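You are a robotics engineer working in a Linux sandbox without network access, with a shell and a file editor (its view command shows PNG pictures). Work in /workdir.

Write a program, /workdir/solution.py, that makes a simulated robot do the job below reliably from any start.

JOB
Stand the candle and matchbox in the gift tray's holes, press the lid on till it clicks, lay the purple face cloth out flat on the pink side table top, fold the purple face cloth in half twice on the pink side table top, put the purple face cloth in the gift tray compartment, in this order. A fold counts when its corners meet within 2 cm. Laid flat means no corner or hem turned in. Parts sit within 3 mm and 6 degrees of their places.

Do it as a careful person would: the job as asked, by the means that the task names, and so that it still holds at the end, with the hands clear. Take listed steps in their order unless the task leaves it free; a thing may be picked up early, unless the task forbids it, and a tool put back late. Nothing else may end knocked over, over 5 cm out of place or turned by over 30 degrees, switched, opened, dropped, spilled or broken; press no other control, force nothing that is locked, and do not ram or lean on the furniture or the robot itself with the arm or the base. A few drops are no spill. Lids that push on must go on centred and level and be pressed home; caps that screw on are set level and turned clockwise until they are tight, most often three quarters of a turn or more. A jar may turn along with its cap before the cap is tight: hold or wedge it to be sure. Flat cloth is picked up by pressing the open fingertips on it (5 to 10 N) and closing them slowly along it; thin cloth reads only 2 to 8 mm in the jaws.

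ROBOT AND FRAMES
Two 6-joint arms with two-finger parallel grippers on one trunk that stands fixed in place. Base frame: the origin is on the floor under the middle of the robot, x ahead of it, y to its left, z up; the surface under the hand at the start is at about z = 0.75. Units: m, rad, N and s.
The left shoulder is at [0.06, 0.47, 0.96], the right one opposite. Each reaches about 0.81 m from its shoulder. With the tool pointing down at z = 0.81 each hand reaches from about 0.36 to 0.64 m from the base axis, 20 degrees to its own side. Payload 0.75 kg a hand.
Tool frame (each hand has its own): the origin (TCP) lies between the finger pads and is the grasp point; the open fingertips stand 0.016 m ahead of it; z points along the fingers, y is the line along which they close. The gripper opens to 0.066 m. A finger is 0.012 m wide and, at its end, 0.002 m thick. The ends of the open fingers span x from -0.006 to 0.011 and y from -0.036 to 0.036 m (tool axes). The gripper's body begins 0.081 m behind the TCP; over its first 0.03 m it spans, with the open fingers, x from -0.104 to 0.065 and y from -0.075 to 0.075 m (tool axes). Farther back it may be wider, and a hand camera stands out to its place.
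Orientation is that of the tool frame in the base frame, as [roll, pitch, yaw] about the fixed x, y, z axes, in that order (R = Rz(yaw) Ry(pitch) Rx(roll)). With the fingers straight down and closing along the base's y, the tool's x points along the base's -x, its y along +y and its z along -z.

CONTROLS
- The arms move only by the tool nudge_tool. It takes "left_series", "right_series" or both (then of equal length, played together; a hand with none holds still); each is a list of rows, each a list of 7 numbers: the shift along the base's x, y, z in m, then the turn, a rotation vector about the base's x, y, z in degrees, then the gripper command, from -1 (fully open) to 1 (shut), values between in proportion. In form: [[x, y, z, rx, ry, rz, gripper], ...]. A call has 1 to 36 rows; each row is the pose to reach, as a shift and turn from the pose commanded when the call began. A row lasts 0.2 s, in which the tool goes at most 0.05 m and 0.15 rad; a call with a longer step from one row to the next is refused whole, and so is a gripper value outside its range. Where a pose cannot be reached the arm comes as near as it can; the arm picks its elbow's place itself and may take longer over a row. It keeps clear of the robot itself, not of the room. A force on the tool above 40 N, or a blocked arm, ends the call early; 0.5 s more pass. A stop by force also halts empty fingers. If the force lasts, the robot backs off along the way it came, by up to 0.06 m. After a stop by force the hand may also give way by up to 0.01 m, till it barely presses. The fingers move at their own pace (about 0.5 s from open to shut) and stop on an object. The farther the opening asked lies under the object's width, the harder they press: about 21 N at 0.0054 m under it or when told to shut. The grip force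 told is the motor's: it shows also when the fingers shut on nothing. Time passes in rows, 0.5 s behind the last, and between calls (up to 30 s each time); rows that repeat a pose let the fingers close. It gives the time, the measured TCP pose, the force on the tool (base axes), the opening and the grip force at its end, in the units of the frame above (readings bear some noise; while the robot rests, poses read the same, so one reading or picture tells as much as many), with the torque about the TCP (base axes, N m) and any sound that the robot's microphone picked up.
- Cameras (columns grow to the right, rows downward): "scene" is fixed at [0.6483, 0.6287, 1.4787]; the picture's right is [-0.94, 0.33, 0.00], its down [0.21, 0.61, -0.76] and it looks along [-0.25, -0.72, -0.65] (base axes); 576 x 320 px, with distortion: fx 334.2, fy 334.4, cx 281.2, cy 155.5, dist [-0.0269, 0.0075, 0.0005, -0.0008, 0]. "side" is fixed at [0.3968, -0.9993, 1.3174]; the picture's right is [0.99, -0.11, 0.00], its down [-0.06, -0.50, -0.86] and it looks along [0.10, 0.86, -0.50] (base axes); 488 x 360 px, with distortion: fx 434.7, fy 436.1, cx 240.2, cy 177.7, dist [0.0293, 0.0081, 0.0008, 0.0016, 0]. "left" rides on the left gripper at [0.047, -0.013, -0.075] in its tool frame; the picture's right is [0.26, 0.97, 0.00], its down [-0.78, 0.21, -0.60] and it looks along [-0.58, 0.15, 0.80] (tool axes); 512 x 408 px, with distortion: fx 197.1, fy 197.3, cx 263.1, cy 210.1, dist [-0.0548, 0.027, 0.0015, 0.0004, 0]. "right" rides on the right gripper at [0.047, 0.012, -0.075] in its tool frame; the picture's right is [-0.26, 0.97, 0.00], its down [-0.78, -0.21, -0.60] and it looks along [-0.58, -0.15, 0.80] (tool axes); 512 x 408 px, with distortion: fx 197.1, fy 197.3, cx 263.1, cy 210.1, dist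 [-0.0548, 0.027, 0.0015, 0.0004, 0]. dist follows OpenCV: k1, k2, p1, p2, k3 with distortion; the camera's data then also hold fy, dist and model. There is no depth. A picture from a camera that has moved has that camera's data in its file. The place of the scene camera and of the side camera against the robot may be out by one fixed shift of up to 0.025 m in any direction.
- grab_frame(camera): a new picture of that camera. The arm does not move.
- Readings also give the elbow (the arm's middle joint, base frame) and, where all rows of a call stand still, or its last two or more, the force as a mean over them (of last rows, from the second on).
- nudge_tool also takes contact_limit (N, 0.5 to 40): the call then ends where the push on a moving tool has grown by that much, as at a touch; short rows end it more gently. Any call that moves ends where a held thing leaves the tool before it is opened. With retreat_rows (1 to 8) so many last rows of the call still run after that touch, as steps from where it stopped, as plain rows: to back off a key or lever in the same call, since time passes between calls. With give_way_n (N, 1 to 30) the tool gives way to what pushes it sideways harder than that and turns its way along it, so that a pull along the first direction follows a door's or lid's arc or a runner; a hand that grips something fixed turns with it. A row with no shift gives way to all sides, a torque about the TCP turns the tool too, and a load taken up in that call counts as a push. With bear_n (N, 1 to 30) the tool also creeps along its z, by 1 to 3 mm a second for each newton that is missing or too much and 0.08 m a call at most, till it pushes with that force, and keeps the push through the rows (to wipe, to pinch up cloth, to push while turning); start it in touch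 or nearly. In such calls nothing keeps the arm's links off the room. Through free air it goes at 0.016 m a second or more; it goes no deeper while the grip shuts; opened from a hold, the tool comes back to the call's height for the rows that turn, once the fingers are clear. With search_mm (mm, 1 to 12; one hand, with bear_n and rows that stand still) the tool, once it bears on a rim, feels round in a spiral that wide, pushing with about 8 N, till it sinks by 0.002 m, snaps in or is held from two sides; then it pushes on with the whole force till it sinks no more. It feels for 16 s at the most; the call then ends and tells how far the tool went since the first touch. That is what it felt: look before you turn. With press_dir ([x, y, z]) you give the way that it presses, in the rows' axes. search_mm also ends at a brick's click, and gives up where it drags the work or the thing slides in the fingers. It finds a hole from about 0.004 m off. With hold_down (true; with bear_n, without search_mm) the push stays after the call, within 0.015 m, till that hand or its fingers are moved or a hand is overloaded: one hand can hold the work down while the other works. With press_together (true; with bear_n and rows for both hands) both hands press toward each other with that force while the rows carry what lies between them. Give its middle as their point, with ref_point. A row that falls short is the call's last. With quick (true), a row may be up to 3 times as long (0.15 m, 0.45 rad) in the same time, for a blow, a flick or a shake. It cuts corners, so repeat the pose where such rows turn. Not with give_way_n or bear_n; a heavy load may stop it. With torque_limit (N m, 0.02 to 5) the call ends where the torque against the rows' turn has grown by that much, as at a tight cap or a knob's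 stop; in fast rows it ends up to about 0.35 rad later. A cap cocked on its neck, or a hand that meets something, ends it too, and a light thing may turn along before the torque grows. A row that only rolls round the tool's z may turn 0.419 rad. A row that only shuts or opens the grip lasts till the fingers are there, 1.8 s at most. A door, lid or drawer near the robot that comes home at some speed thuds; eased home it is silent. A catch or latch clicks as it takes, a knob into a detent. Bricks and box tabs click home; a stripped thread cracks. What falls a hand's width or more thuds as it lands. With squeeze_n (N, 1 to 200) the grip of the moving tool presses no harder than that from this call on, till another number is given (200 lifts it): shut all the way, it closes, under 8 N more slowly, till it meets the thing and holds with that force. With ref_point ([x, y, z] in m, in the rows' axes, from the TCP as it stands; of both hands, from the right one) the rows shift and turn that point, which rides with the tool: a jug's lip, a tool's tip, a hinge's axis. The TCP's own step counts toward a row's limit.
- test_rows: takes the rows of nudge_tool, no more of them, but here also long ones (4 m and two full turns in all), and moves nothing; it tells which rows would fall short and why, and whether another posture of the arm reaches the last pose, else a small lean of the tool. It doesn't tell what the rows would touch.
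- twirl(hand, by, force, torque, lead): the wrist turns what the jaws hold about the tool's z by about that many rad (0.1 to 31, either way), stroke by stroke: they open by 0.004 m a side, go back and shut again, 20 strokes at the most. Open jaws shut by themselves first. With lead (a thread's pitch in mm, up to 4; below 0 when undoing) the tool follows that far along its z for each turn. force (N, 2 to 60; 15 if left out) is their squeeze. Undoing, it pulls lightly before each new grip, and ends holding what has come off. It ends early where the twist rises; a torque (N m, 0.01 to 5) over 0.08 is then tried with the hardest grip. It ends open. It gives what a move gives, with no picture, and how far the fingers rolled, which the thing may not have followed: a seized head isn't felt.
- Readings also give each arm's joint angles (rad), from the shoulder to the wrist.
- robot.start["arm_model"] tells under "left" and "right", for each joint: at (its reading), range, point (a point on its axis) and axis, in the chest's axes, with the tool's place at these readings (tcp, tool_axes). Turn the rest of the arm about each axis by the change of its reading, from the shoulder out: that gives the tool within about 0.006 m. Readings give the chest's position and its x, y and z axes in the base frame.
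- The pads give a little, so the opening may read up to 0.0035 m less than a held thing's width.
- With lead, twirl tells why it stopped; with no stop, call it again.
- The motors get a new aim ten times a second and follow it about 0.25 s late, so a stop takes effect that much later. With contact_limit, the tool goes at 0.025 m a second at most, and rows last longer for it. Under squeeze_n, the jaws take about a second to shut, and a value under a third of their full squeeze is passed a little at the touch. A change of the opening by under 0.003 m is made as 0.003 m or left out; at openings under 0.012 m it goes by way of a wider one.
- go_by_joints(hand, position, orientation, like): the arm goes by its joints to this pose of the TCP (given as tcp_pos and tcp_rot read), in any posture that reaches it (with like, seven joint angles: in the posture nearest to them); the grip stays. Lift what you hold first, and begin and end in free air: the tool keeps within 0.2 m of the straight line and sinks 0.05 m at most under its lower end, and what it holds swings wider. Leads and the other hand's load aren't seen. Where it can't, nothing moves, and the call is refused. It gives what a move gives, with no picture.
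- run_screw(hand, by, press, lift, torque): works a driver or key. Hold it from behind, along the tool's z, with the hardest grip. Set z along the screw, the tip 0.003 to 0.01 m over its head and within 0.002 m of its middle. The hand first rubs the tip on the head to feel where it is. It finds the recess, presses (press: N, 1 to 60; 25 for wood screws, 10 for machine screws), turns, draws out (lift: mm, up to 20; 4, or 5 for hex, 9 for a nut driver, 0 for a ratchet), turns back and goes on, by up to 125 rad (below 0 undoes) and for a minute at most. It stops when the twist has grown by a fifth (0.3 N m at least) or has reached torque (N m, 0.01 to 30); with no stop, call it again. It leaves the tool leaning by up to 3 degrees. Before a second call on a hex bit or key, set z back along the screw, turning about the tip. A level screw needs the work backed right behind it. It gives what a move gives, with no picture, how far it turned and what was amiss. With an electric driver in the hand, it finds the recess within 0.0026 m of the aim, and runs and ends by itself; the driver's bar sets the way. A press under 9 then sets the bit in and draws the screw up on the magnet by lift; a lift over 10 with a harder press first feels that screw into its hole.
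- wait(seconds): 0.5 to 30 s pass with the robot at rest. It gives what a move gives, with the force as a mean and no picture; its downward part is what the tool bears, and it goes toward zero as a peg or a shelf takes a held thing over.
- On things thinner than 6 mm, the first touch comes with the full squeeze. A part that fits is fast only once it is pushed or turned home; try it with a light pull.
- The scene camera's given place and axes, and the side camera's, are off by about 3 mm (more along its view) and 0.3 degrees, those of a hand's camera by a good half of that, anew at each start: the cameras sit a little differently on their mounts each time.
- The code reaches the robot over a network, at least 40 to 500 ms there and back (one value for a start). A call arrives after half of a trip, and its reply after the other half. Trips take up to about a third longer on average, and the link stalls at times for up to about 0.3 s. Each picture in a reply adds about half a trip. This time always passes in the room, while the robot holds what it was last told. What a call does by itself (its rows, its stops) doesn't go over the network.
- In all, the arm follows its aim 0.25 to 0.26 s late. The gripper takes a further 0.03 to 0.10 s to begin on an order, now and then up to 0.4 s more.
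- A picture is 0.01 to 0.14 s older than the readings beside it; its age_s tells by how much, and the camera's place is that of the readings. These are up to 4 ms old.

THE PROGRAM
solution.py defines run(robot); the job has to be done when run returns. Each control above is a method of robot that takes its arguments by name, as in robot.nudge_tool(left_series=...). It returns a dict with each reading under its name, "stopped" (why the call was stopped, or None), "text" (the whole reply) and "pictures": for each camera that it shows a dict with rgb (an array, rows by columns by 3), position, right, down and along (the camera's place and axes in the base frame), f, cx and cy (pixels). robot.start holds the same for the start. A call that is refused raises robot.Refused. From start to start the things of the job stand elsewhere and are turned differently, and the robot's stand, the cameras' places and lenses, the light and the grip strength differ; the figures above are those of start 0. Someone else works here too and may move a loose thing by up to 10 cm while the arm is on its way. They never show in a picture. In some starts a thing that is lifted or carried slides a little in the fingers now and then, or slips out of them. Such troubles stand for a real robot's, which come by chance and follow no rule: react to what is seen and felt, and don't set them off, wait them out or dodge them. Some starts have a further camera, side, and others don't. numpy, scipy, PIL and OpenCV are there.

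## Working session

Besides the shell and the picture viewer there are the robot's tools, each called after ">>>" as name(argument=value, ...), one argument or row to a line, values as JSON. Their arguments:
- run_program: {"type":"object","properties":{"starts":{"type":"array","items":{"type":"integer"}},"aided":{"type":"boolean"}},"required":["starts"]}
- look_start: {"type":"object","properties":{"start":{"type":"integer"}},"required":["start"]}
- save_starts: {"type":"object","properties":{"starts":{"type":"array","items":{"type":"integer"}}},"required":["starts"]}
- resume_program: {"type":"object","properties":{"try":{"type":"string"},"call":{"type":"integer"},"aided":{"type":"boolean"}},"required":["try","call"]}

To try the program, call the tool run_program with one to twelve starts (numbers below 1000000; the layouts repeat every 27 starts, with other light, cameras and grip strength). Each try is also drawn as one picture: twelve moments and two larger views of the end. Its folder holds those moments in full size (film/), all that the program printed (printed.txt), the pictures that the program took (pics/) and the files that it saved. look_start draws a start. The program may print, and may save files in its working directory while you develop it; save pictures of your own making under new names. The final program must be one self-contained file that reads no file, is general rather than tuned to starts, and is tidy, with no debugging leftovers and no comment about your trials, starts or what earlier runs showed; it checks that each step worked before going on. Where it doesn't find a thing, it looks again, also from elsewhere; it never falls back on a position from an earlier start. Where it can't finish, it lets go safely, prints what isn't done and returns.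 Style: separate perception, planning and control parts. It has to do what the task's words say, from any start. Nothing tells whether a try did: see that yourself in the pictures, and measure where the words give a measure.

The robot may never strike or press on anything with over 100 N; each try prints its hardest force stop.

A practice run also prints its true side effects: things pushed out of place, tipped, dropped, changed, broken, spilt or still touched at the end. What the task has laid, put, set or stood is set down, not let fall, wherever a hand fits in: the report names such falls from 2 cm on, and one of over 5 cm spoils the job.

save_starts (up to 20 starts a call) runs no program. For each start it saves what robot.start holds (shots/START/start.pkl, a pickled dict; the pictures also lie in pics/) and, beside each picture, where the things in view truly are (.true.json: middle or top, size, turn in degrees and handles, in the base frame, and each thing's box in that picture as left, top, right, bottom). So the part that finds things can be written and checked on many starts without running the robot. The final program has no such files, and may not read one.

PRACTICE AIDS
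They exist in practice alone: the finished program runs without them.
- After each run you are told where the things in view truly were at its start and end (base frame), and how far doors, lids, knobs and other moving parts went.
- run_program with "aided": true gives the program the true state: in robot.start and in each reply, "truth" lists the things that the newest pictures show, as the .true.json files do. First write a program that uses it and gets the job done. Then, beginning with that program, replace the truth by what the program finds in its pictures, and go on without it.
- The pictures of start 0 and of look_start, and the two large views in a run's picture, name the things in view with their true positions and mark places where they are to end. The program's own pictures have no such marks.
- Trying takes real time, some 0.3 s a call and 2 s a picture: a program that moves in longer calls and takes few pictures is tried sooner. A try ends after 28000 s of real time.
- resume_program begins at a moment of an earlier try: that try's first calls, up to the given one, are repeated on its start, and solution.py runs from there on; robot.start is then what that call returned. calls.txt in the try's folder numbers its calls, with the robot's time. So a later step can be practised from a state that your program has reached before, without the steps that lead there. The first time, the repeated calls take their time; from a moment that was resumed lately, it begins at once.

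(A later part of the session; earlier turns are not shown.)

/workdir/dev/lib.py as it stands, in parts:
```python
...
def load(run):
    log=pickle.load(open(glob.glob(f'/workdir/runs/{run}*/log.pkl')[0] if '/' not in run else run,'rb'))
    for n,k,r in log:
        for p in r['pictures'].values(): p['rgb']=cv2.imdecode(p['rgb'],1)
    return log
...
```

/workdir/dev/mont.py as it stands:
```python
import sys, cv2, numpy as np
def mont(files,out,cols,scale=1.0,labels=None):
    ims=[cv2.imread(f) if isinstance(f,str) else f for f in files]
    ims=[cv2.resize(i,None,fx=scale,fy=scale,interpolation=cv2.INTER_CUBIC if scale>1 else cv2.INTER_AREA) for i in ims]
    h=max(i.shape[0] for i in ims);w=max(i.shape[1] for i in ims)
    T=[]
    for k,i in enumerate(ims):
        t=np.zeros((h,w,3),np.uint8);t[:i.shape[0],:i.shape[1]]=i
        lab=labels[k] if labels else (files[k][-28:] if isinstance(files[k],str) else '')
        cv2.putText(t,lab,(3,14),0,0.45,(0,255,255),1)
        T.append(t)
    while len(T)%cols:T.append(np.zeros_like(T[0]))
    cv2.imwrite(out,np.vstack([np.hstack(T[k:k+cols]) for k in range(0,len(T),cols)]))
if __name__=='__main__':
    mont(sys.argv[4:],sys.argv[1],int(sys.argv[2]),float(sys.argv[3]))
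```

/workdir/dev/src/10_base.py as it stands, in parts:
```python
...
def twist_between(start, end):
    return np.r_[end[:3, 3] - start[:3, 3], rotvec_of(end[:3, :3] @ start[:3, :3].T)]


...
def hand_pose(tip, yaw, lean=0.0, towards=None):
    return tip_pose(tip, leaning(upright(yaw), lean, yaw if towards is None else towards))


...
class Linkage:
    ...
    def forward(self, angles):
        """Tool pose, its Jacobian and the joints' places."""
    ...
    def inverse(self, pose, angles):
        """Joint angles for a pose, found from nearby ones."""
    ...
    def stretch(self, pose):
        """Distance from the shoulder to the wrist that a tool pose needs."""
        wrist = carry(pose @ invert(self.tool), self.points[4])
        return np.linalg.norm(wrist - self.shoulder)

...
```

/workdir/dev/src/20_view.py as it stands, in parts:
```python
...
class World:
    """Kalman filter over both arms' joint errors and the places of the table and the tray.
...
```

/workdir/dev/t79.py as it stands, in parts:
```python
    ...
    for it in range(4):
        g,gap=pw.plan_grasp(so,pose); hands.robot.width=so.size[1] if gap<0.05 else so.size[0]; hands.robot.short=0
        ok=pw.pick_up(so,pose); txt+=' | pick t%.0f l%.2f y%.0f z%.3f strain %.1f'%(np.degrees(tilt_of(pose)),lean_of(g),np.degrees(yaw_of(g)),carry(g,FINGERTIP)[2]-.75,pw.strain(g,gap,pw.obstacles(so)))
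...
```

```bash
cd /workdir; sed -i 's/hands.robot.short=0/hands.robot.short=[]/' dev/t79.py; python3 dev/t79.py 0 2>&1 | tail -12
```

```text
candle | pick t90 l0.66 y-41 z0.022 strain 1.0 set l-0.70 y5 [ 0.45 -0.43] t12 s0.7 short [] 0s
candle | pick t90 l-0.27 y7 z0.020 strain 0.8 set l-0.28 y-8 [ 0.44 -0.52] t90 s0.3 short [(23, 'right', np.float64(0.013)), (24, 'right', np.float64(0.087)), (24, 'right', np.float64(0.138)), (24, 'right', np.float64(0.08)), (25, 'right', np.float64(0.106)), (25, 'right', np.float64(0.12)), (25, 'right', np.float64(0.135)), (26, 'right', np.float64(0.135)), (26, 'right', np.float64(0.135)), (26, 'right', np.float64(0.135)), (27, 'right', np.float64(0.116)), (27, 'right', np.float64(0.098)), (27, 'right', np.float64(0.081)), (27, 'right', np.float64(0.065)), (27, 'right', np.float64(0.069)), (27, 'right', np.float64(0.08)), (27, 'right', np.float64(0.1)), (27, 'right', np.float64(0.13)), (27, 'right', np.float64(0.173)), (27, 'right', np.float64(0.234)), (27, 'right', np.float64(0.321)), (27, 'right', np.float64(0.436)), (27, 'right', np.float64(0.565)), (27, 'right', np.float64(0.683)), (27, 'right', np.float64(0.78)), (27, 'right', np.float64(0.856)), (27, 'right', np.float64(0.918)), (27, 'right', np.float64(0.94)), (27, 'right', np.float64(0.962)), (27, 'right', np.float64(0.984)), (28, 'right', np.float64(1.018)), (29, 'right', np.float64(1.008)), (30, 'right', np.float64(1.017)), (31, 'right', np.float64(1.018)), (31, 'right', np.float64(1.018)), (31, 'right', np.float64(1.018)), (31, 'right', np.float64(1.018)), (31, 'right', np.float64(1.018))] | pick t90 l-0.60 y-7 z0.021 strain 0.6 set l0.96 y-9 [ 0.45 -0.52] t1 s1.0 short [(34, 'right', np.float64(0.718)), (34, 'right', np.float64(0.454)), (34, 'right', np.float64(0.242)),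 (34, 'right', np.float64(0.3)), (34, 'right', np.float64(0.302)), (35, 'right', np.float64(0.306)), (35, 'right', np.float64(0.312)), (35, 'right', np.float64(0.32)), (36, 'right', np.float64(0.339)), (36, 'right', np.float64(0.415)), (36, 'right', np.float64(0.66)), (37, 'right', np.float64(0.757)), (38, 'right', np.float64(0.749)), (39, 'right', np.float64(0.747)), (39, 'right', np.float64(0.747)), (39, 'right', np.float64(0.747)), (40, 'right', np.float64(0.727)), (40, 'right', np.float64(0.7)), (40, 'right', np.float64(0.672)), (40, 'right', np.float64(0.642)), (40, 'right', np.float64(0.741)), (40, 'right', np.float64(0.849)), (40, 'right', np.float64(0.957)), (40, 'right', np.float64(1.059)), (40, 'right', np.float64(1.158)), (40, 'right', np.float64(1.244)), (40, 'right', np.float64(1.294)), (40, 'right', np.float64(1.271)), (40, 'right', np.float64(1.008)), (40, 'right', np.float64(1.452)), (40, 'right', np.float64(1.554)), (40, 'right', np.float64(1.925)), (40, 'right', np.float64(1.808)), (40, 'right', np.float64(2.135)), (40, 'right', np.float64(1.736)), (40, 'right', np.float64(2.22)), (41, 'right', np.float64(1.796)), (42, 'right', np.float64(2.23)), (42, 'right', np.float64(1.729)), (42, 'right', np.float64(2.257)), (42, 'right', np.float64(1.785)), (42, 'right', np.float64(2.234))] 2s
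candle | pick t40 l0.00 y105 z0.035 strain 0.1 set l-0.70 y6 [ 0.44 -0.43] t0 s0.7 short [(45, 'right', np.float64(2.328)), (45, 'right', np.float64(1.276)), (45, 'right', np.float64(2.367)), (45, 'right', np.float64(1.73)), (45, 'right', np.float64(2.238)), (45, 'right', np.float64(1.725)), (45, 'right', np.float64(2.044)), (45, 'right', np.float64(2.057)), (45, 'right', np.float64(1.642)), (45, 'right', np.float64(1.051)), (45, 'right', np.float64(1.624)), (45, 'right', np.float64(0.793)), (45, 'right', np.float64(1.686)), (45, 'right', np.float64(1.516)), (45, 'right', np.float64(1.363)), (45, 'right', np.float64(1.225)), (45, 'right', np.float64(1.088)), (45, 'right', np.float64(0.926)), (45, 'right', np.float64(0.719)), (45, 'right', np.float64(0.451)), (45, 'right', np.float64(0.347)), (46, 'right', np.float64(0.326)), (46, 'right', np.float64(0.333)), (46, 'right', np.float64(0.369)), (47, 'right', np.float64(0.441)), (47, 'right', np.float64(0.534)), (47, 'right', np.float64(0.612)), (48, 'right', np.float64(0.648)), (48, 'right', np.float64(0.66)), (48, 'right', np.float64(0.664)), (49, 'right', np.float64(0.641)), (49, 'right', np.float64(0.614)), (49, 'right', np.float64(0.586)), (49, 'right', np.float64(0.558)), (49, 'right', np.float64(0.47)), (49, 'right', np.float64(0.32)), (49, 'right', np.float64(0.244)), (49, 'right', np.float64(0.644)), (49, 'right', np.float64(0.792)), (49, 'right', np.float64(0.796)), (49, 'right', np.float64(0.788)), (49, 'right', np.float64(0.775)), (49, 'right', np.float64(0.76)), (49, 'right', np.float64(0.74)), (49, 'right', np.float64(0.722)), (49, 'right', np.float64(0.703)), (49, 'right', np.float64(0.682)), (49, 'right', np.float64(0.659)), (49, 'right', np.float64(0.631)), (49, 'right', np.float64(0.595)), (49, 'right', np.float64(0.619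)), (49, 'right', np.float64(0.65)), (50, 'right', np.float64(0.677)), (50, 'right', np.float64(0.697)), (51, 'right', np.float64(0.72)), (52, 'right', np.float64(0.721)), (52, 'right', np.float64(0.721)), (52, 'right', np.float64(0.721)), (52, 'right', np.float64(0.721)), (52, 'right', np.float64(0.721))] 1s
candle | pick t40 l0.00 y96 z0.035 strain 0.1 set l-0.70 y6 [ 0.44 -0.43] t0 s0.7 short [(55, 'right', np.float64(0.4)), (55, 'right', np.float64(0.365)), (55, 'right', np.float64(0.336)), (55, 'right', np.float64(0.325)), (55, 'right', np.float64(0.34)), (55, 'right', np.float64(0.379)), (55, 'right', np.float64(0.429)), (55, 'right', np.float64(0.479)), (55, 'right', np.float64(0.525)), (55, 'right', np.float64(0.566)), (55, 'right', np.float64(0.592)), (55, 'right', np.float64(0.614)), (55, 'right', np.float64(0.621)), (55, 'right', np.float64(0.607)), (55, 'right', np.float64(0.559)), (55, 'right', np.float64(0.471)), (55, 'right', np.float64(0.372)), (56, 'right', np.float64(0.336)), (56, 'right', np.float64(0.335)), (56, 'right', np.float64(0.361)), (57, 'right', np.float64(0.415)), (58, 'right', np.float64(0.461)), (59, 'right', np.float64(0.499)), (60, 'right', np.float64(0.517)), (61, 'right', np.float64(0.542)), (61, 'right', np.float64(0.571)), (61, 'right', np.float64(0.608)), (62, 'right', np.float64(0.626)), (62, 'right', np.float64(0.633)), (62, 'right', np.float64(0.635)), (63, 'right', np.float64(0.617)), (63, 'right', np.float64(0.591)), (63, 'right', np.float64(0.562)), (63, 'right', np.float64(0.534)), (63, 'right', np.float64(0.452)), (63, 'right', np.float64(0.32)), (63, 'right', np.float64(0.206)), (63, 'right', np.float64(0.539)), (63, 'right', np.float64(0.764)), (63, 'right', np.float64(0.776)), (63, 'right', np.float64(0.768)), (63, 'right',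 np.float64(0.756)), (63, 'right', np.float64(0.742)), (63, 'right', np.float64(0.722)), (63, 'right', np.float64(0.704)), (63, 'right', np.float64(0.685)), (63, 'right', np.float64(0.663)), (63, 'right', np.float64(0.637)), (63, 'right', np.float64(0.602)), (63, 'right', np.float64(0.626)), (63, 'right', np.float64(0.646)), (63, 'right', np.float64(0.668)), (64, 'right', np.float64(0.699)), (65, 'right', np.float64(0.708)), (66, 'right', np.float64(0.724)), (67, 'right', np.float64(0.704)), (68, 'right', np.float64(0.701)), (68, 'right', np.float64(0.701)), (68, 'right', np.float64(0.701)), (68, 'right', np.float64(0.701)), (68, 'right', np.float64(0.701))] 1s
matchbox | pick t90 l0.69 y23 z0.010 strain 0.7 set l-0.72 y-16 [ 0.44 -0.58] t8 s0.7 short [(71, 'right', np.float64(0.395)), (71, 'right', np.float64(0.297)), (71, 'right', np.float64(0.376)), (71, 'right', np.float64(0.858)), (71, 'right', np.float64(1.123)), (71, 'right', np.float64(1.326)), (71, 'right', np.float64(1.513)), (71, 'right', np.float64(1.691)), (71, 'right', np.float64(1.861)), (71, 'right', np.float64(2.02)), (71, 'right', np.float64(2.163)), (71, 'right', np.float64(2.253)), (71, 'right', np.float64(2.148)), (71, 'right', np.float64(1.148)), (72, 'right', np.float64(2.442)), (72, 'right', np.float64(2.275)), (72, 'right', np.float64(1.671)), (73, 'right', np.float64(2.259)), (74, 'right', np.float64(2.382)), (75, 'right', np.float64(2.268)), (76, 'right', np.float64(1.951)), (77, 'right', np.float64(1.573)), (78, 'right', np.float64(2.298)), (78, 'right', np.float64(1.93)), (79, 'right', np.float64(1.141)), (80, 'right', np.float64(2.324)), (81, 'right', np.float64(2.219)), (81, 'right', np.float64(1.81)), (81, 'right', np.float64(1.824)), (82, 'right', np.float64(2.179)), (82, 'right', np.float64(1.563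)), (82, 'right', np.float64(2.226)), (82, 'right', np.float64(2.225)), (82, 'right', np.float64(1.985)), (82, 'right', np.float64(1.258)), (82, 'right', np.float64(2.001)), (82, 'right', np.float64(1.711)), (82, 'right', np.float64(1.348)), (82, 'right', np.float64(0.719)), (82, 'right', np.float64(1.567)), (82, 'right', np.float64(1.507)), (82, 'right', np.float64(1.374)), (82, 'right', np.float64(1.237)), (82, 'right', np.float64(1.094)), (82, 'right', np.float64(0.939)), (82, 'right', np.float64(0.766)), (82, 'right', np.float64(0.567)), (82, 'right', np.float64(0.449)), (82, 'right', np.float64(0.446)), (82, 'right', np.float64(0.448)), (82, 'right', np.float64(0.452)), (83, 'right', np.float64(0.439)), (84, 'right', np.float64(0.441)), (85, 'right', np.float64(0.446)), (86, 'right', np.float64(0.444)), (87, 'right', np.float64(0.441)), (87, 'right', np.float64(0.44)), (87, 'right', np.float64(0.439)), (87, 'right', np.float64(0.439)), (87, 'right', np.float64(0.439))] 1s
matchbox | pick t90 l0.87 y58 z0.009 strain 0.9 set l-0.70 y-16 [ 0.44 -0.58] t1 s0.7 short [(90, 'right', np.float64(0.41)), (90, 'right', np.float64(0.336)), (90, 'right', np.float64(0.298)), (90, 'right', np.float64(0.469)), (90, 'right', np.float64(0.738)), (90, 'right', np.float64(0.937)), (90, 'right', np.float64(1.104)), (90, 'right', np.float64(1.252)), (90, 'right', np.float64(1.385)), (90, 'right', np.float64(1.506)), (90, 'right', np.float64(1.616)), (90, 'right', np.float64(1.716)), (90, 'right', np.float64(1.81)), (90, 'right', np.float64(1.886)), (90, 'right', np.float64(1.948)), (90, 'right', np.float64(1.995)), (90, 'right', np.float64(2.027)), (90, 'right', np.float64(2.142)), (90, 'right', np.float64(2.149)), (90, 'right', np.float64(2.161)), (91, 'right', np.float64(2.167)), (91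, 'right', np.float64(2.169)), (91, 'right', np.float64(2.165)), (92, 'right', np.float64(2.162)), (93, 'right', np.float64(2.154)), (94, 'right', np.float64(2.164)), (95, 'right', np.float64(2.157)), (95, 'right', np.float64(2.162)), (96, 'right', np.float64(2.19)), (97, 'right', np.float64(2.195)), (98, 'right', np.float64(2.202)), (98, 'right', np.float64(2.206)), (98, 'right', np.float64(2.208)), (99, 'right', np.float64(2.203)), (99, 'right', np.float64(2.198)), (99, 'right', np.float64(2.192)), (99, 'right', np.float64(2.185)), (99, 'right', np.float64(2.179)), (99, 'right', np.float64(2.115)), (99, 'right', np.float64(2.057)), (99, 'right', np.float64(1.993)), (99, 'right', np.float64(1.919)), (99, 'right', np.float64(1.837)), (99, 'right', np.float64(1.749)), (99, 'right', np.float64(1.663)), (99, 'right', np.float64(1.568)), (99, 'right', np.float64(1.468)), (99, 'right', np.float64(1.363)), (99, 'right', np.float64(1.254)), (99, 'right', np.float64(1.138)), (99, 'right', np.float64(1.013)), (99, 'right', np.float64(0.876)), (99, 'right', np.float64(0.72)), (99, 'right', np.float64(0.541)), (99, 'right', np.float64(0.422)), (100, 'right', np.float64(0.407)), (100, 'right', np.float64(0.409)), (100, 'right', np.float64(0.416)), (100, 'right', np.float64(0.426)), (101, 'right', np.float64(0.426)), (102, 'right', np.float64(0.422)), (102, 'right', np.float64(0.42)), (102, 'right', np.float64(0.418)), (102, 'right', np.float64(0.418)), (102, 'right', np.float64(0.417))] 1s
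matchbox | pick t90 l0.87 y-52 z0.034 strain 1.0 set l-0.70 y-17 [ 0.44 -0.59] t0 s0.7 short [(105, 'right', np.float64(0.387)), (105, 'right', np.float64(0.292)), (105, 'right', np.float64(0.318)), (105, 'right', np.float64(0.674)), (105, 'right', np.float64(0.959)), (105, 'right', np.float64(1.124)), (105, 'right', np.float64(1.224)), (105, 'right', np.float64(1.247)), (105, 'right', np.float64(1.089)), (105, 'right', np.float64(0.497)), (105, 'right', np.float64(1.638)), (105, 'right', np.float64(1.601)), (105, 'right', np.float64(1.527)), (105, 'right', np.float64(1.43)), (105, 'right', np.float64(1.317)), (105, 'right', np.float64(1.321)), (106, 'right', np.float64(1.352)), (106, 'right', np.float64(1.383)), (106, 'right', np.float64(1.412)), (107, 'right', np.float64(1.414)), (108, 'right', np.float64(1.414)), (109, 'right', np.float64(1.414)), (110, 'right', np.float64(1.414)), (111, 'right', np.float64(1.414)), (112, 'right', np.float64(1.414)), (113, 'right', np.float64(1.444)), (113, 'right', np.float64(1.475)), (114, 'right', np.float64(1.477)), (114, 'right', np.float64(1.477)), (114, 'right', np.float64(1.477)), (115, 'right', np.float64(1.473)), (115, 'right', np.float64(1.463)), (115, 'right', np.float64(1.453)), (115, 'right', np.float64(1.443)), (115, 'right', np.float64(1.507)), (115, 'right', np.float64(1.569)), (115, 'right', np.float64(1.618)), (115, 'right', np.float64(1.65)), (115, 'right', np.float64(1.66)), (115, 'right', np.float64(1.646)), (115, 'right', np.float64(1.608)), (115, 'right', np.float64(1.547)), (115, 'right', np.float64(1.468)), (115, 'right', np.float64(1.372)), (115, 'right', np.float64(1.268)), (115, 'right', np.float64(1.145)), (115, 'right', np.float64(1.006)), (115, 'right', np.float64(0.85)), (115, 'right', np.float64(0.667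)), (115, 'right', np.float64(0.469)), (115, 'right', np.float64(0.409)), (115, 'right', np.float64(0.408)), (116, 'right', np.float64(0.411)), (116, 'right', np.float64(0.416)), (117, 'right', np.float64(0.42)), (118, 'right', np.float64(0.42)), (119, 'right', np.float64(0.421)), (120, 'right', np.float64(0.424)), (120, 'right', np.float64(0.427)), (120, 'right', np.float64(0.43)), (120, 'right', np.float64(0.433)), (120, 'right', np.float64(0.435))] 1s
matchbox | pick t90 l0.66 y-8 z0.034 strain 0.9 set l-0.72 y-17 [ 0.44 -0.59] t12 s0.7 short [(123, 'right', np.float64(0.394)), (123, 'right', np.float64(0.303)), (123, 'right', np.float64(0.504)), (123, 'right', np.float64(0.908)), (123, 'right', np.float64(1.155)), (123, 'right', np.float64(1.355)), (123, 'right', np.float64(1.523)), (123, 'right', np.float64(1.655)), (123, 'right', np.float64(1.738)), (123, 'right', np.float64(1.713)), (123, 'right', np.float64(1.296)), (123, 'right', np.float64(1.919)), (123, 'right', np.float64(2.076)), (123, 'right', np.float64(2.067)), (124, 'right', np.float64(2.048)), (124, 'right', np.float64(2.049)), (124, 'right', np.float64(2.051)), (125, 'right', np.float64(2.068)), (126, 'right', np.float64(2.065)), (127, 'right', np.float64(2.082)), (128, 'right', np.float64(2.068)), (129, 'right', np.float64(2.084)), (130, 'right', np.float64(2.076)), (131, 'right', np.float64(2.072)), (131, 'right', np.float64(2.064)), (132, 'right', np.float64(2.081)), (133, 'right', np.float64(2.078)), (134, 'right', np.float64(2.083)), (134, 'right', np.float64(2.086)), (134, 'right', np.float64(2.087)), (135, 'right', np.float64(2.079)), (135, 'right', np.float64(2.072)), (135, 'right', np.float64(2.065)), (135, 'right', np.float64(2.06)), (135, 'right', np.float64(2.008)), (135, 'right', np.float64(1.959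)), (135, 'right', np.float64(1.897)), (135, 'right', np.float64(1.823)), (135, 'right', np.float64(1.741)), (135, 'right', np.float64(1.662)), (135, 'right', np.float64(1.57)), (135, 'right', np.float64(1.474)), (135, 'right', np.float64(1.374)), (135, 'right', np.float64(1.268)), (135, 'right', np.float64(1.156)), (135, 'right', np.float64(1.036)), (135, 'right', np.float64(0.904)), (135, 'right', np.float64(0.756)), (135, 'right', np.float64(0.59)), (135, 'right', np.float64(0.438)), (135, 'right', np.float64(0.431)), (135, 'right', np.float64(0.432)), (136, 'right', np.float64(0.433)), (136, 'right', np.float64(0.44)), (137, 'right', np.float64(0.44)), (138, 'right', np.float64(0.443)), (139, 'right', np.float64(0.44)), (140, 'right', np.float64(0.438)), (140, 'right', np.float64(0.438)), (140, 'right', np.float64(0.438)), (140, 'right', np.float64(0.438)), (140, 'right', np.float64(0.438))] 1s
matchbox | pick t90 l0.90 y16 z0.022 strain 4.3 set l-0.65 y-16 [ 0.44 -0.58] t1 s0.6 short [(143, 'right', np.float64(0.412)), (143, 'right', np.float64(0.313)), (143, 'right', np.float64(0.27)), (143, 'right', np.float64(0.476)), (143, 'right', np.float64(0.764)), (143, 'right', np.float64(0.981)), (143, 'right', np.float64(1.169)), (143, 'right', np.float64(1.341)), (143, 'right', np.float64(1.502)), (143, 'right', np.float64(1.65)), (143, 'right', np.float64(1.785)), (143, 'right', np.float64(1.885)), (143, 'right', np.float64(1.895)), (143, 'right', np.float64(1.498)), (143, 'right', np.float64(2.157)), (143, 'right', np.float64(1.777)), (143, 'right', np.float64(2.382)), (144, 'right', np.float64(2.228)), (144, 'right', np.float64(1.459)), (144, 'right', np.float64(2.158)), (145, 'right', np.float64(1.28)), (146, 'right', np.float64(2.242)), (147, 'right', np.float64(1.364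)), (148, 'right', np.float64(2.206)), (149, 'right', np.float64(1.251)), (150, 'right', np.float64(2.282)), (151, 'right', np.float64(1.623)), (151, 'right', np.float64(2.2)), (151, 'right', np.float64(1.388)), (152, 'right', np.float64(2.184)), (153, 'right', np.float64(1.47)), (154, 'right', np.float64(2.153)), (154, 'right', np.float64(1.281)), (154, 'right', np.float64(2.162)), (155, 'right', np.float64(1.29)), (155, 'right', np.float64(2.068)), (155, 'right', np.float64(1.41)), (155, 'right', np.float64(1.99)), (155, 'right', np.float64(1.387)), (155, 'right', np.float64(1.653)), (155, 'right', np.float64(1.357)), (155, 'right', np.float64(1.685)), (155, 'right', np.float64(1.532)), (155, 'right', np.float64(1.451)), (155, 'right', np.float64(1.393)), (155, 'right', np.float64(1.297)), (155, 'right', np.float64(1.18)), (155, 'right', np.float64(1.052)), (155, 'right', np.float64(0.921)), (155, 'right', np.float64(0.782)), (155, 'right', np.float64(0.631)), (155, 'right', np.float64(0.471)), (155, 'right', np.float64(0.466)), (155, 'right', np.float64(0.498)), (155, 'right', np.float64(0.529)), (155, 'right', np.float64(0.559)), (156, 'right', np.float64(0.58)), (157, 'right', np.float64(0.58)), (157, 'right', np.float64(0.58)), (157, 'right', np.float64(0.58)), (157, 'right', np.float64(0.58)), (157, 'right', np.float64(0.58))] 1s
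matchbox | pick t90 l0.00 y-24 z0.024 strain 1.8 set l-0.01 y-17 [ 0.44 -0.58] t90 s0.0 short [(160, 'right', np.float64(0.345)), (160, 'right', np.float64(0.288)), (160, 'right', np.float64(0.524)), (160, 'right', np.float64(0.779)), (160, 'right', np.float64(0.937)), (160, 'right', np.float64(1.03)), (160, 'right', np.float64(1.043)), (160, 'right', np.float64(1.028)), (161, 'right', np.float64(1.037)), (161, 'right', np.float64(1.051)), (161, 'right', np.float64(1.065)), (162, 'right', np.float64(1.086)), (162, 'right', np.float64(1.109)), (163, 'right', np.float64(1.11)), (163, 'right', np.float64(1.11)), (163, 'right', np.float64(1.11)), (164, 'right', np.float64(1.089)), (164, 'right', np.float64(1.066)), (164, 'right', np.float64(1.043)), (164, 'right', np.float64(1.02)), (164, 'right', np.float64(1.059)), (164, 'right', np.float64(1.095)), (164, 'right', np.float64(1.122)), (164, 'right', np.float64(1.14)), (164, 'right', np.float64(1.149)), (164, 'right', np.float64(1.151)), (164, 'right', np.float64(1.137)), (164, 'right', np.float64(1.12)), (164, 'right', np.float64(1.095)), (164, 'right', np.float64(1.061)), (164, 'right', np.float64(1.016)), (164, 'right', np.float64(1.036)), (164, 'right', np.float64(1.059)), (164, 'right', np.float64(1.082)), (165, 'right', np.float64(1.122)), (166, 'right', np.float64(1.113)), (167, 'right', np.float64(1.124)), (168, 'right', np.float64(1.125)), (168, 'right', np.float64(1.125)), (168, 'right', np.float64(1.125)), (168, 'right', np.float64(1.125)), (168, 'right', np.float64(1.125))] | pick t90 l-0.66 y-16 z0.020 strain 0.7 set l0.94 y-18 [ 0.44 -0.58] t1 s0.9 short [(171, 'right', np.float64(1.026)), (171, 'right', np.float64(0.831)), (171, 'right', np.float64(0.61)), (171, 'right', np.float64(0.354)), (171, 'right', np.float64(0.183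)), (171, 'right', np.float64(0.252)), (171, 'right', np.float64(0.355)), (171, 'right', np.float64(0.357)), (172, 'right', np.float64(0.361)), (172, 'right', np.float64(0.366)), (172, 'right', np.float64(0.374)), (173, 'right', np.float64(0.371)), (174, 'right', np.float64(0.373)), (175, 'right', np.float64(0.371)), (176, 'right', np.float64(0.373)), (177, 'right', np.float64(0.371)), (178, 'right', np.float64(0.373)), (179, 'right', np.float64(0.386)), (179, 'right', np.float64(0.423)), (180, 'right', np.float64(0.483)), (181, 'right', np.float64(0.539)), (182, 'right', np.float64(0.561)), (182, 'right', np.float64(0.567)), (182, 'right', np.float64(0.569)), (183, 'right', np.float64(0.546)), (183, 'right', np.float64(0.515)), (183, 'right', np.float64(0.482)), (183, 'right', np.float64(0.45)), (183, 'right', np.float64(0.495)), (183, 'right', np.float64(0.634)), (183, 'right', np.float64(0.762)), (183, 'right', np.float64(0.877)), (183, 'right', np.float64(0.983)), (183, 'right', np.float64(1.07)), (183, 'right', np.float64(1.139)), (183, 'right', np.float64(1.171)), (183, 'right', np.float64(1.085)), (183, 'right', np.float64(0.809)), (183, 'right', np.float64(1.582)), (183, 'right', np.float64(1.155)), (183, 'right', np.float64(1.995)), (183, 'right', np.float64(1.278)), (183, 'right', np.float64(2.088)), (183, 'right', np.float64(1.277)), (183, 'right', np.float64(2.07)), (183, 'right', np.float64(1.294)), (184, 'right', np.float64(2.054)), (185, 'right', np.float64(1.363)), (186, 'right', np.float64(2.085)), (187, 'right', np.float64(1.394)), (187, 'right', np.float64(2.056)), (187, 'right', np.float64(1.505)), (187, 'right', np.float64(2.053)), (187, 'right', np.float64(1.513))] 2s
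lid | pick t180 l-0.42 y-25 z0.005 strain 0.5 set l0.90 y-8 [ 0.44 -0.52] t105 s0.9 short [(190, 'right', np.float64(2.374)), (190, 'right', np.float64(1.552)), (190, 'right', np.float64(2.197)), (190, 'right', np.float64(1.505)), (190, 'right', np.float64(1.845)), (190, 'right', np.float64(1.664)), (190, 'right', np.float64(1.332)), (190, 'right', np.float64(1.025)), (190, 'right', np.float64(0.718)), (190, 'right', np.float64(0.364)), (190, 'right', np.float64(0.431)), (190, 'right', np.float64(0.352)), (190, 'right', np.float64(0.194)), (190, 'right', np.float64(0.051)), (190, 'right', np.float64(0.023)), (191, 'right', np.float64(0.094)), (191, 'right', np.float64(0.077)), (202, 'right', np.float64(0.043)), (202, 'right', np.float64(0.049)), (202, 'right', np.float64(0.055)), (202, 'right', np.float64(0.061)), (203, 'right', np.float64(0.058)), (204, 'right', np.float64(0.058)), (205, 'right', np.float64(0.058)), (206, 'right', np.float64(0.058)), (206, 'right', np.float64(0.058)), (206, 'right', np.float64(0.058)), (206, 'right', np.float64(0.058)), (206, 'right', np.float64(0.058))] | pick t105 l-0.63 y-8 z0.023 strain 0.6 set l0.92 y40 [ 0.35 -0.5 ] t15 s1.0 short [(209, 'right', np.float64(0.032)), (209, 'right', np.float64(0.014)), (209, 'right', np.float64(0.015)), (209, 'right', np.float64(0.03)), (209, 'right', np.float64(0.044)), (209, 'right', np.float64(0.057)), (209, 'right', np.float64(0.07)), (209, 'right', np.float64(0.082)), (209, 'right', np.float64(0.094)), (209, 'right', np.float64(0.105)), (209, 'right', np.float64(0.115)), (209, 'right', np.float64(0.126)), (209, 'right', np.float64(0.188)), (209, 'right', np.float64(0.164)), (210, 'right', np.float64(0.129)), (210, 'right', np.float64(0.123)), (210, 'right', np.float64(0.118)), (211, 'right', np.float64(0.118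)), (212, 'right', np.float64(0.118)), (213, 'right', np.float64(0.118)), (214, 'right', np.float64(0.118)), (215, 'right', np.float64(0.118)), (216, 'right', np.float64(0.118)), (217, 'right', np.float64(0.116)), (217, 'right', np.float64(0.114)), (217, 'right', np.float64(0.111)), (218, 'right', np.float64(0.111)), (219, 'right', np.float64(0.112)), (220, 'right', np.float64(0.112)), (220, 'right', np.float64(0.112)), (220, 'right', np.float64(0.112)), (221, 'right', np.float64(0.113)), (221, 'right', np.float64(0.115)), (221, 'right', np.float64(0.117)), (221, 'right', np.float64(0.119)), (221, 'right', np.float64(0.122)), (221, 'right', np.float64(0.069)), (221, 'right', np.float64(0.049)), (221, 'right', np.float64(0.026))] 6s
lid | pick t180 l-0.42 y-25 z0.005 strain 0.5 set l0.90 y-8 [ 0.44 -0.52] t104 s0.9 short [(227, 'right', np.float64(0.143)), (227, 'right', np.float64(0.268)), (227, 'right', np.float64(0.382)), (227, 'right', np.float64(0.491)), (227, 'right', np.float64(0.603)), (227, 'right', np.float64(0.74)), (227, 'right', np.float64(0.778)), (228, 'right', np.float64(0.818)), (228, 'right', np.float64(0.815)), (228, 'right', np.float64(0.741)), (229, 'right', np.float64(0.739)), (230, 'right', np.float64(0.739)), (231, 'right', np.float64(0.739)), (232, 'right', np.float64(0.739)), (233, 'right', np.float64(0.739)), (234, 'right', np.float64(0.739)), (235, 'right', np.float64(0.727)), (235, 'right', np.float64(0.717)), (236, 'right', np.float64(0.717)), (236, 'right', np.float64(0.717)), (236, 'right', np.float64(0.717)), (237, 'right', np.float64(0.725)), (237, 'right', np.float64(0.734)), (237, 'right', np.float64(0.745)), (237, 'right', np.float64(0.756)), (237, 'right', np.float64(0.769)), (237, 'right', np.float64(0.699)), (237, 'right', np.float64(0.654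)), (237, 'right', np.float64(0.624)), (237, 'right', np.float64(0.59)), (237, 'right', np.float64(0.549)), (237, 'right', np.float64(0.504)), (237, 'right', np.float64(0.454)), (237, 'right', np.float64(0.398)), (237, 'right', np.float64(0.331)), (237, 'right', np.float64(0.215)), (237, 'right', np.float64(0.035)), (237, 'right', np.float64(0.042)), (237, 'right', np.float64(0.048)), (237, 'right', np.float64(0.055)), (238, 'right', np.float64(0.055)), (239, 'right', np.float64(0.054)), (240, 'right', np.float64(0.054)), (241, 'right', np.float64(0.054)), (241, 'right', np.float64(0.054)), (241, 'right', np.float64(0.054)), (241, 'right', np.float64(0.054)), (241, 'right', np.float64(0.054))] | pick t104 l-0.63 y-7 z0.023 strain 0.6 set l0.92 y-49 [ 0.38 -0.5 ] t14 s1.0 short [(244, 'right', np.float64(0.027)), (244, 'right', np.float64(0.019)), (244, 'right', np.float64(0.034)), (244, 'right', np.float64(0.047)), (244, 'right', np.float64(0.06)), (244, 'right', np.float64(0.073)), (244, 'right', np.float64(0.085)), (244, 'right', np.float64(0.096)), (244, 'right', np.float64(0.107)), (244, 'right', np.float64(0.117)), (244, 'right', np.float64(0.127)), (244, 'right', np.float64(0.189)), (244, 'right', np.float64(0.165)), (245, 'right', np.float64(0.129)), (245, 'right', np.float64(0.123)), (245, 'right', np.float64(0.117)), (246, 'right', np.float64(0.117)), (247, 'right', np.float64(0.117)), (248, 'right', np.float64(0.117)), (249, 'right', np.float64(0.117)), (250, 'right', np.float64(0.117)), (251, 'right', np.float64(0.117)), (252, 'right', np.float64(0.115)), (252, 'right', np.float64(0.112)), (252, 'right', np.float64(0.11)), (253, 'right', np.float64(0.11)), (254, 'right', np.float64(0.111)), (255, 'right', np.float64(0.111)), (255, 'right', np.float64(0.111)),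 (255, 'right', np.float64(0.111)), (256, 'right', np.float64(0.112)), (256, 'right', np.float64(0.114)), (256, 'right', np.float64(0.116)), (256, 'right', np.float64(0.118)), (256, 'right', np.float64(0.12)), (256, 'right', np.float64(0.163)), (256, 'right', np.float64(0.212)), (256, 'right', np.float64(0.266)), (256, 'right', np.float64(0.324)), (256, 'right', np.float64(0.387)), (256, 'right', np.float64(0.455)), (256, 'right', np.float64(0.53)), (256, 'right', np.float64(0.611)), (256, 'right', np.float64(0.699)), (256, 'right', np.float64(0.793)), (256, 'right', np.float64(0.87)), (256, 'right', np.float64(0.589))] 6s
```

```bash
cd /workdir; cat > dev/t80.py <<'E'
exec(open('/workdir/dev/lib.py').read())
log=load('030_start79'); w=World(log[0][2]); L=w.linkage['right']
for h in (0.02,0.06,0.1,0.14):
    print('h',h)
    for r in (0.28,0.33,0.38,0.43,0.5,0.58):
        row=''
        for lean in (-0.72,-0.5,-0.3,0,0.5,0.92):
            a=w.angles['right'].copy(); tip=np.array([0.06+r,-0.47,0.75+h])
            for l in np.linspace(0.3,lean,6): P=hand_pose(tip,0,l); a=L.inverse(P,a)
            e=np.linalg.norm(twist_between(L.forward(a)[0],P)); row+=' | %5.2f %5.2f %5.2f s%.2f%s'%(a[1],a[2],a[4],L.stretch(P),'X' if e>0.003 else ' ')
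        print(' r%.2f'%r,row)
E
python3 dev/t80.py
```

```text
h 0.02
 r0.28  |  0.66  1.78  1.42 s0.43  |  0.51  1.96  1.17 s0.39  |  0.38  2.12  0.94 s0.35  |  0.22  2.36  0.56 s0.28  |  0.13  2.74 -0.23 s0.18  |  0.53  2.93 -1.23 s0.12 
 r0.33  |  0.78  1.53  1.55 s0.48  |  0.62  1.73  1.29 s0.44  |  0.49  1.91  1.04 s0.40  |  0.33  2.17  0.65 s0.33  |  0.21  2.56 -0.13 s0.23  |  0.46  2.77 -1.01 s0.17 
 r0.38  |  0.92  1.24  1.71 s0.53  |  0.75  1.47  1.42 s0.49  |  0.61  1.68  1.16 s0.45  |  0.44  1.96  0.74 s0.38  |  0.30  2.38 -0.04 s0.28  |  0.46  2.60 -0.84 s0.22 
 r0.43  |  1.11  0.83  1.92 s0.58  |  0.90  1.17  1.58 s0.54  |  0.74  1.41  1.29 s0.50  |  0.55  1.74  0.85 s0.43  |  0.39  2.19  0.06 s0.33  |  0.49  2.43 -0.70 s0.27 
 r0.50  |  1.22  0.03  2.20 s0.65X |  1.22  0.35  1.99 s0.61X |  0.99  0.92  1.53 s0.57  |  0.74  1.37  1.03 s0.50  |  0.53  1.90  0.21 s0.40  |  0.57  2.17 -0.52 s0.34 
 r0.58  |  1.22  0.03  2.20 s0.73X |  1.04  0.53  1.88 s0.69X |  1.08  0.58  1.69 s0.65X |  1.06  0.74  1.34 s0.58  |  0.72  1.51  0.41 s0.48  |  0.70  1.83 -0.31 s0.41 
h 0.06
 r0.28  |  0.57  1.78  1.51 s0.42  |  0.41  1.95  1.28 s0.39  |  0.28  2.10  1.06 s0.35  |  0.09  2.34  0.71 s0.29  | -0.08  2.72  0.00 s0.18  |  0.19  2.97 -0.94 s0.11 
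 r0.33  |  0.69  1.54  1.63 s0.47  |  0.53  1.72  1.39 s0.44  |  0.40  1.89  1.15 s0.40  |  0.22  2.15  0.78 s0.34  |  0.05  2.55  0.05 s0.23  |  0.21  2.80 -0.79 s0.16 
 r0.38  |  0.84  1.24  1.78 s0.52  |  0.67  1.47  1.51 s0.49  |  0.53  1.66  1.25 s0.45  |  0.34  1.94  0.86 s0.39  |  0.16  2.37  0.11 s0.28  |  0.27  2.63 -0.67 s0.21 
 r0.43  |  1.04  0.84  1.98 s0.57  |  0.83  1.16  1.66 s0.54  |  0.67  1.40  1.37 s0.50  |  0.47  1.72  0.95 s0.44  |  0.27  2.18  0.19 s0.33  |  0.33  2.45 -0.56 s0.26 
 r0.50  |  1.22  0.03  2.20 s0.64X |  1.22  0.25  2.11 s0.61X |  0.93  0.89  1.62 s0.57  |  0.67  1.35  1.12 s0.51  |  0.44  1.89  0.32 s0.40  |  0.45  2.18 -0.41 s0.33 
 r0.58  |  1.22  0.09  2.20 s0.72X |  1.22  0.03  2.19 s0.69X |  1.05  0.53  1.78 s0.65X |  1.01  0.70  1.43 s0.59  |  0.64  1.50  0.50 s0.48  |  0.60  1.85 -0.23 s0.41 
h 0.1
 r0.28  |  0.48  1.77  1.61 s0.43  |  0.32  1.92  1.40 s0.39  |  0.18  2.07  1.19 s0.36  | -0.02  2.29  0.86 s0.30  | -0.26  2.68  0.23 s0.20  | -0.17  2.96 -0.58 s0.11 
 r0.33  |  0.61  1.52  1.73 s0.48  |  0.46  1.70  1.49 s0.44  |  0.32  1.86  1.26 s0.41  |  0.13  2.11  0.91 s0.35  | -0.10  2.51  0.23 s0.24  | -0.03  2.80 -0.54 s0.16 
 r0.38  |  0.77  1.23  1.87 s0.53  |  0.60  1.44  1.60 s0.49  |  0.46  1.63  1.36 s0.46  |  0.26  1.91  0.97 s0.40  |  0.04  2.34  0.27 s0.29  |  0.08  2.62 -0.48 s0.21 
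 r0.43  |  0.98  0.82  2.06 s0.58  |  0.77  1.12  1.75 s0.54  |  0.61  1.36  1.47 s0.51  |  0.40  1.68  1.06 s0.45  |  0.17  2.15  0.32 s0.34  |  0.18  2.45 -0.40 s0.26 
 r0.50  |  1.22  0.03  2.20 s0.65X |  1.22  0.12  2.20 s0.61X |  0.89  0.84  1.71 s0.57  |  0.62  1.31  1.22 s0.51  |  0.35  1.86  0.43 s0.41  |  0.33  2.18 -0.29 s0.33 
 r0.58  |  1.22  0.03  2.20 s0.73X |  1.22  0.04  2.20 s0.69X |  1.01  0.53  1.84 s0.65X |  0.99  0.62  1.54 s0.59  |  0.58  1.48  0.59 s0.49  |  0.50  1.85 -0.13 s0.41 
h 0.14
 r0.28  |  0.40  1.74  1.72 s0.43  |  0.25  1.88  1.52 s0.40  |  0.11  2.01  1.32 s0.37  | -0.10  2.23  1.01 s0.32  | -0.40  2.61  0.43 s0.22  | -0.46  2.92 -0.23 s0.13 
 r0.33  |  0.55  1.49  1.82 s0.48  |  0.39  1.65  1.60 s0.45  |  0.25  1.81  1.38 s0.42  |  0.05  2.05  1.04 s0.36  | -0.22  2.45  0.41 s0.26  | -0.25  2.76 -0.29 s0.17 
 r0.38  |  0.71  1.19  1.96 s0.53  |  0.54  1.39  1.70 s0.50  |  0.40  1.58  1.47 s0.47  |  0.19  1.85  1.10 s0.41  | -0.06  2.29  0.42 s0.30  | -0.09  2.60 -0.28 s0.22 
 r0.43  |  0.94  0.77  2.16 s0.58  |  0.73  1.07  1.85 s0.55  |  0.56  1.31  1.58 s0.51  |  0.34  1.63  1.17 s0.46  |  0.08  2.10  0.46 s0.35  |  0.04  2.42 -0.24 s0.27 
 r0.50  |  1.22  0.03  2.20 s0.65X |  1.03  0.49  2.11 s0.62X |  0.86  0.75  1.82 s0.58  |  0.57  1.25  1.32 s0.52  |  0.28  1.82  0.54 s0.42  |  0.22  2.16 -0.16 s0.34 
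 r0.58  |  1.22  0.05  2.20 s0.73X |  1.22  0.03  2.20 s0.70X |  0.98  0.53  1.90 s0.66X |  1.00  0.45  1.69 s0.60  |  0.52  1.43  0.70 s0.49  |  0.42  1.83 -0.02 s0.42 
```

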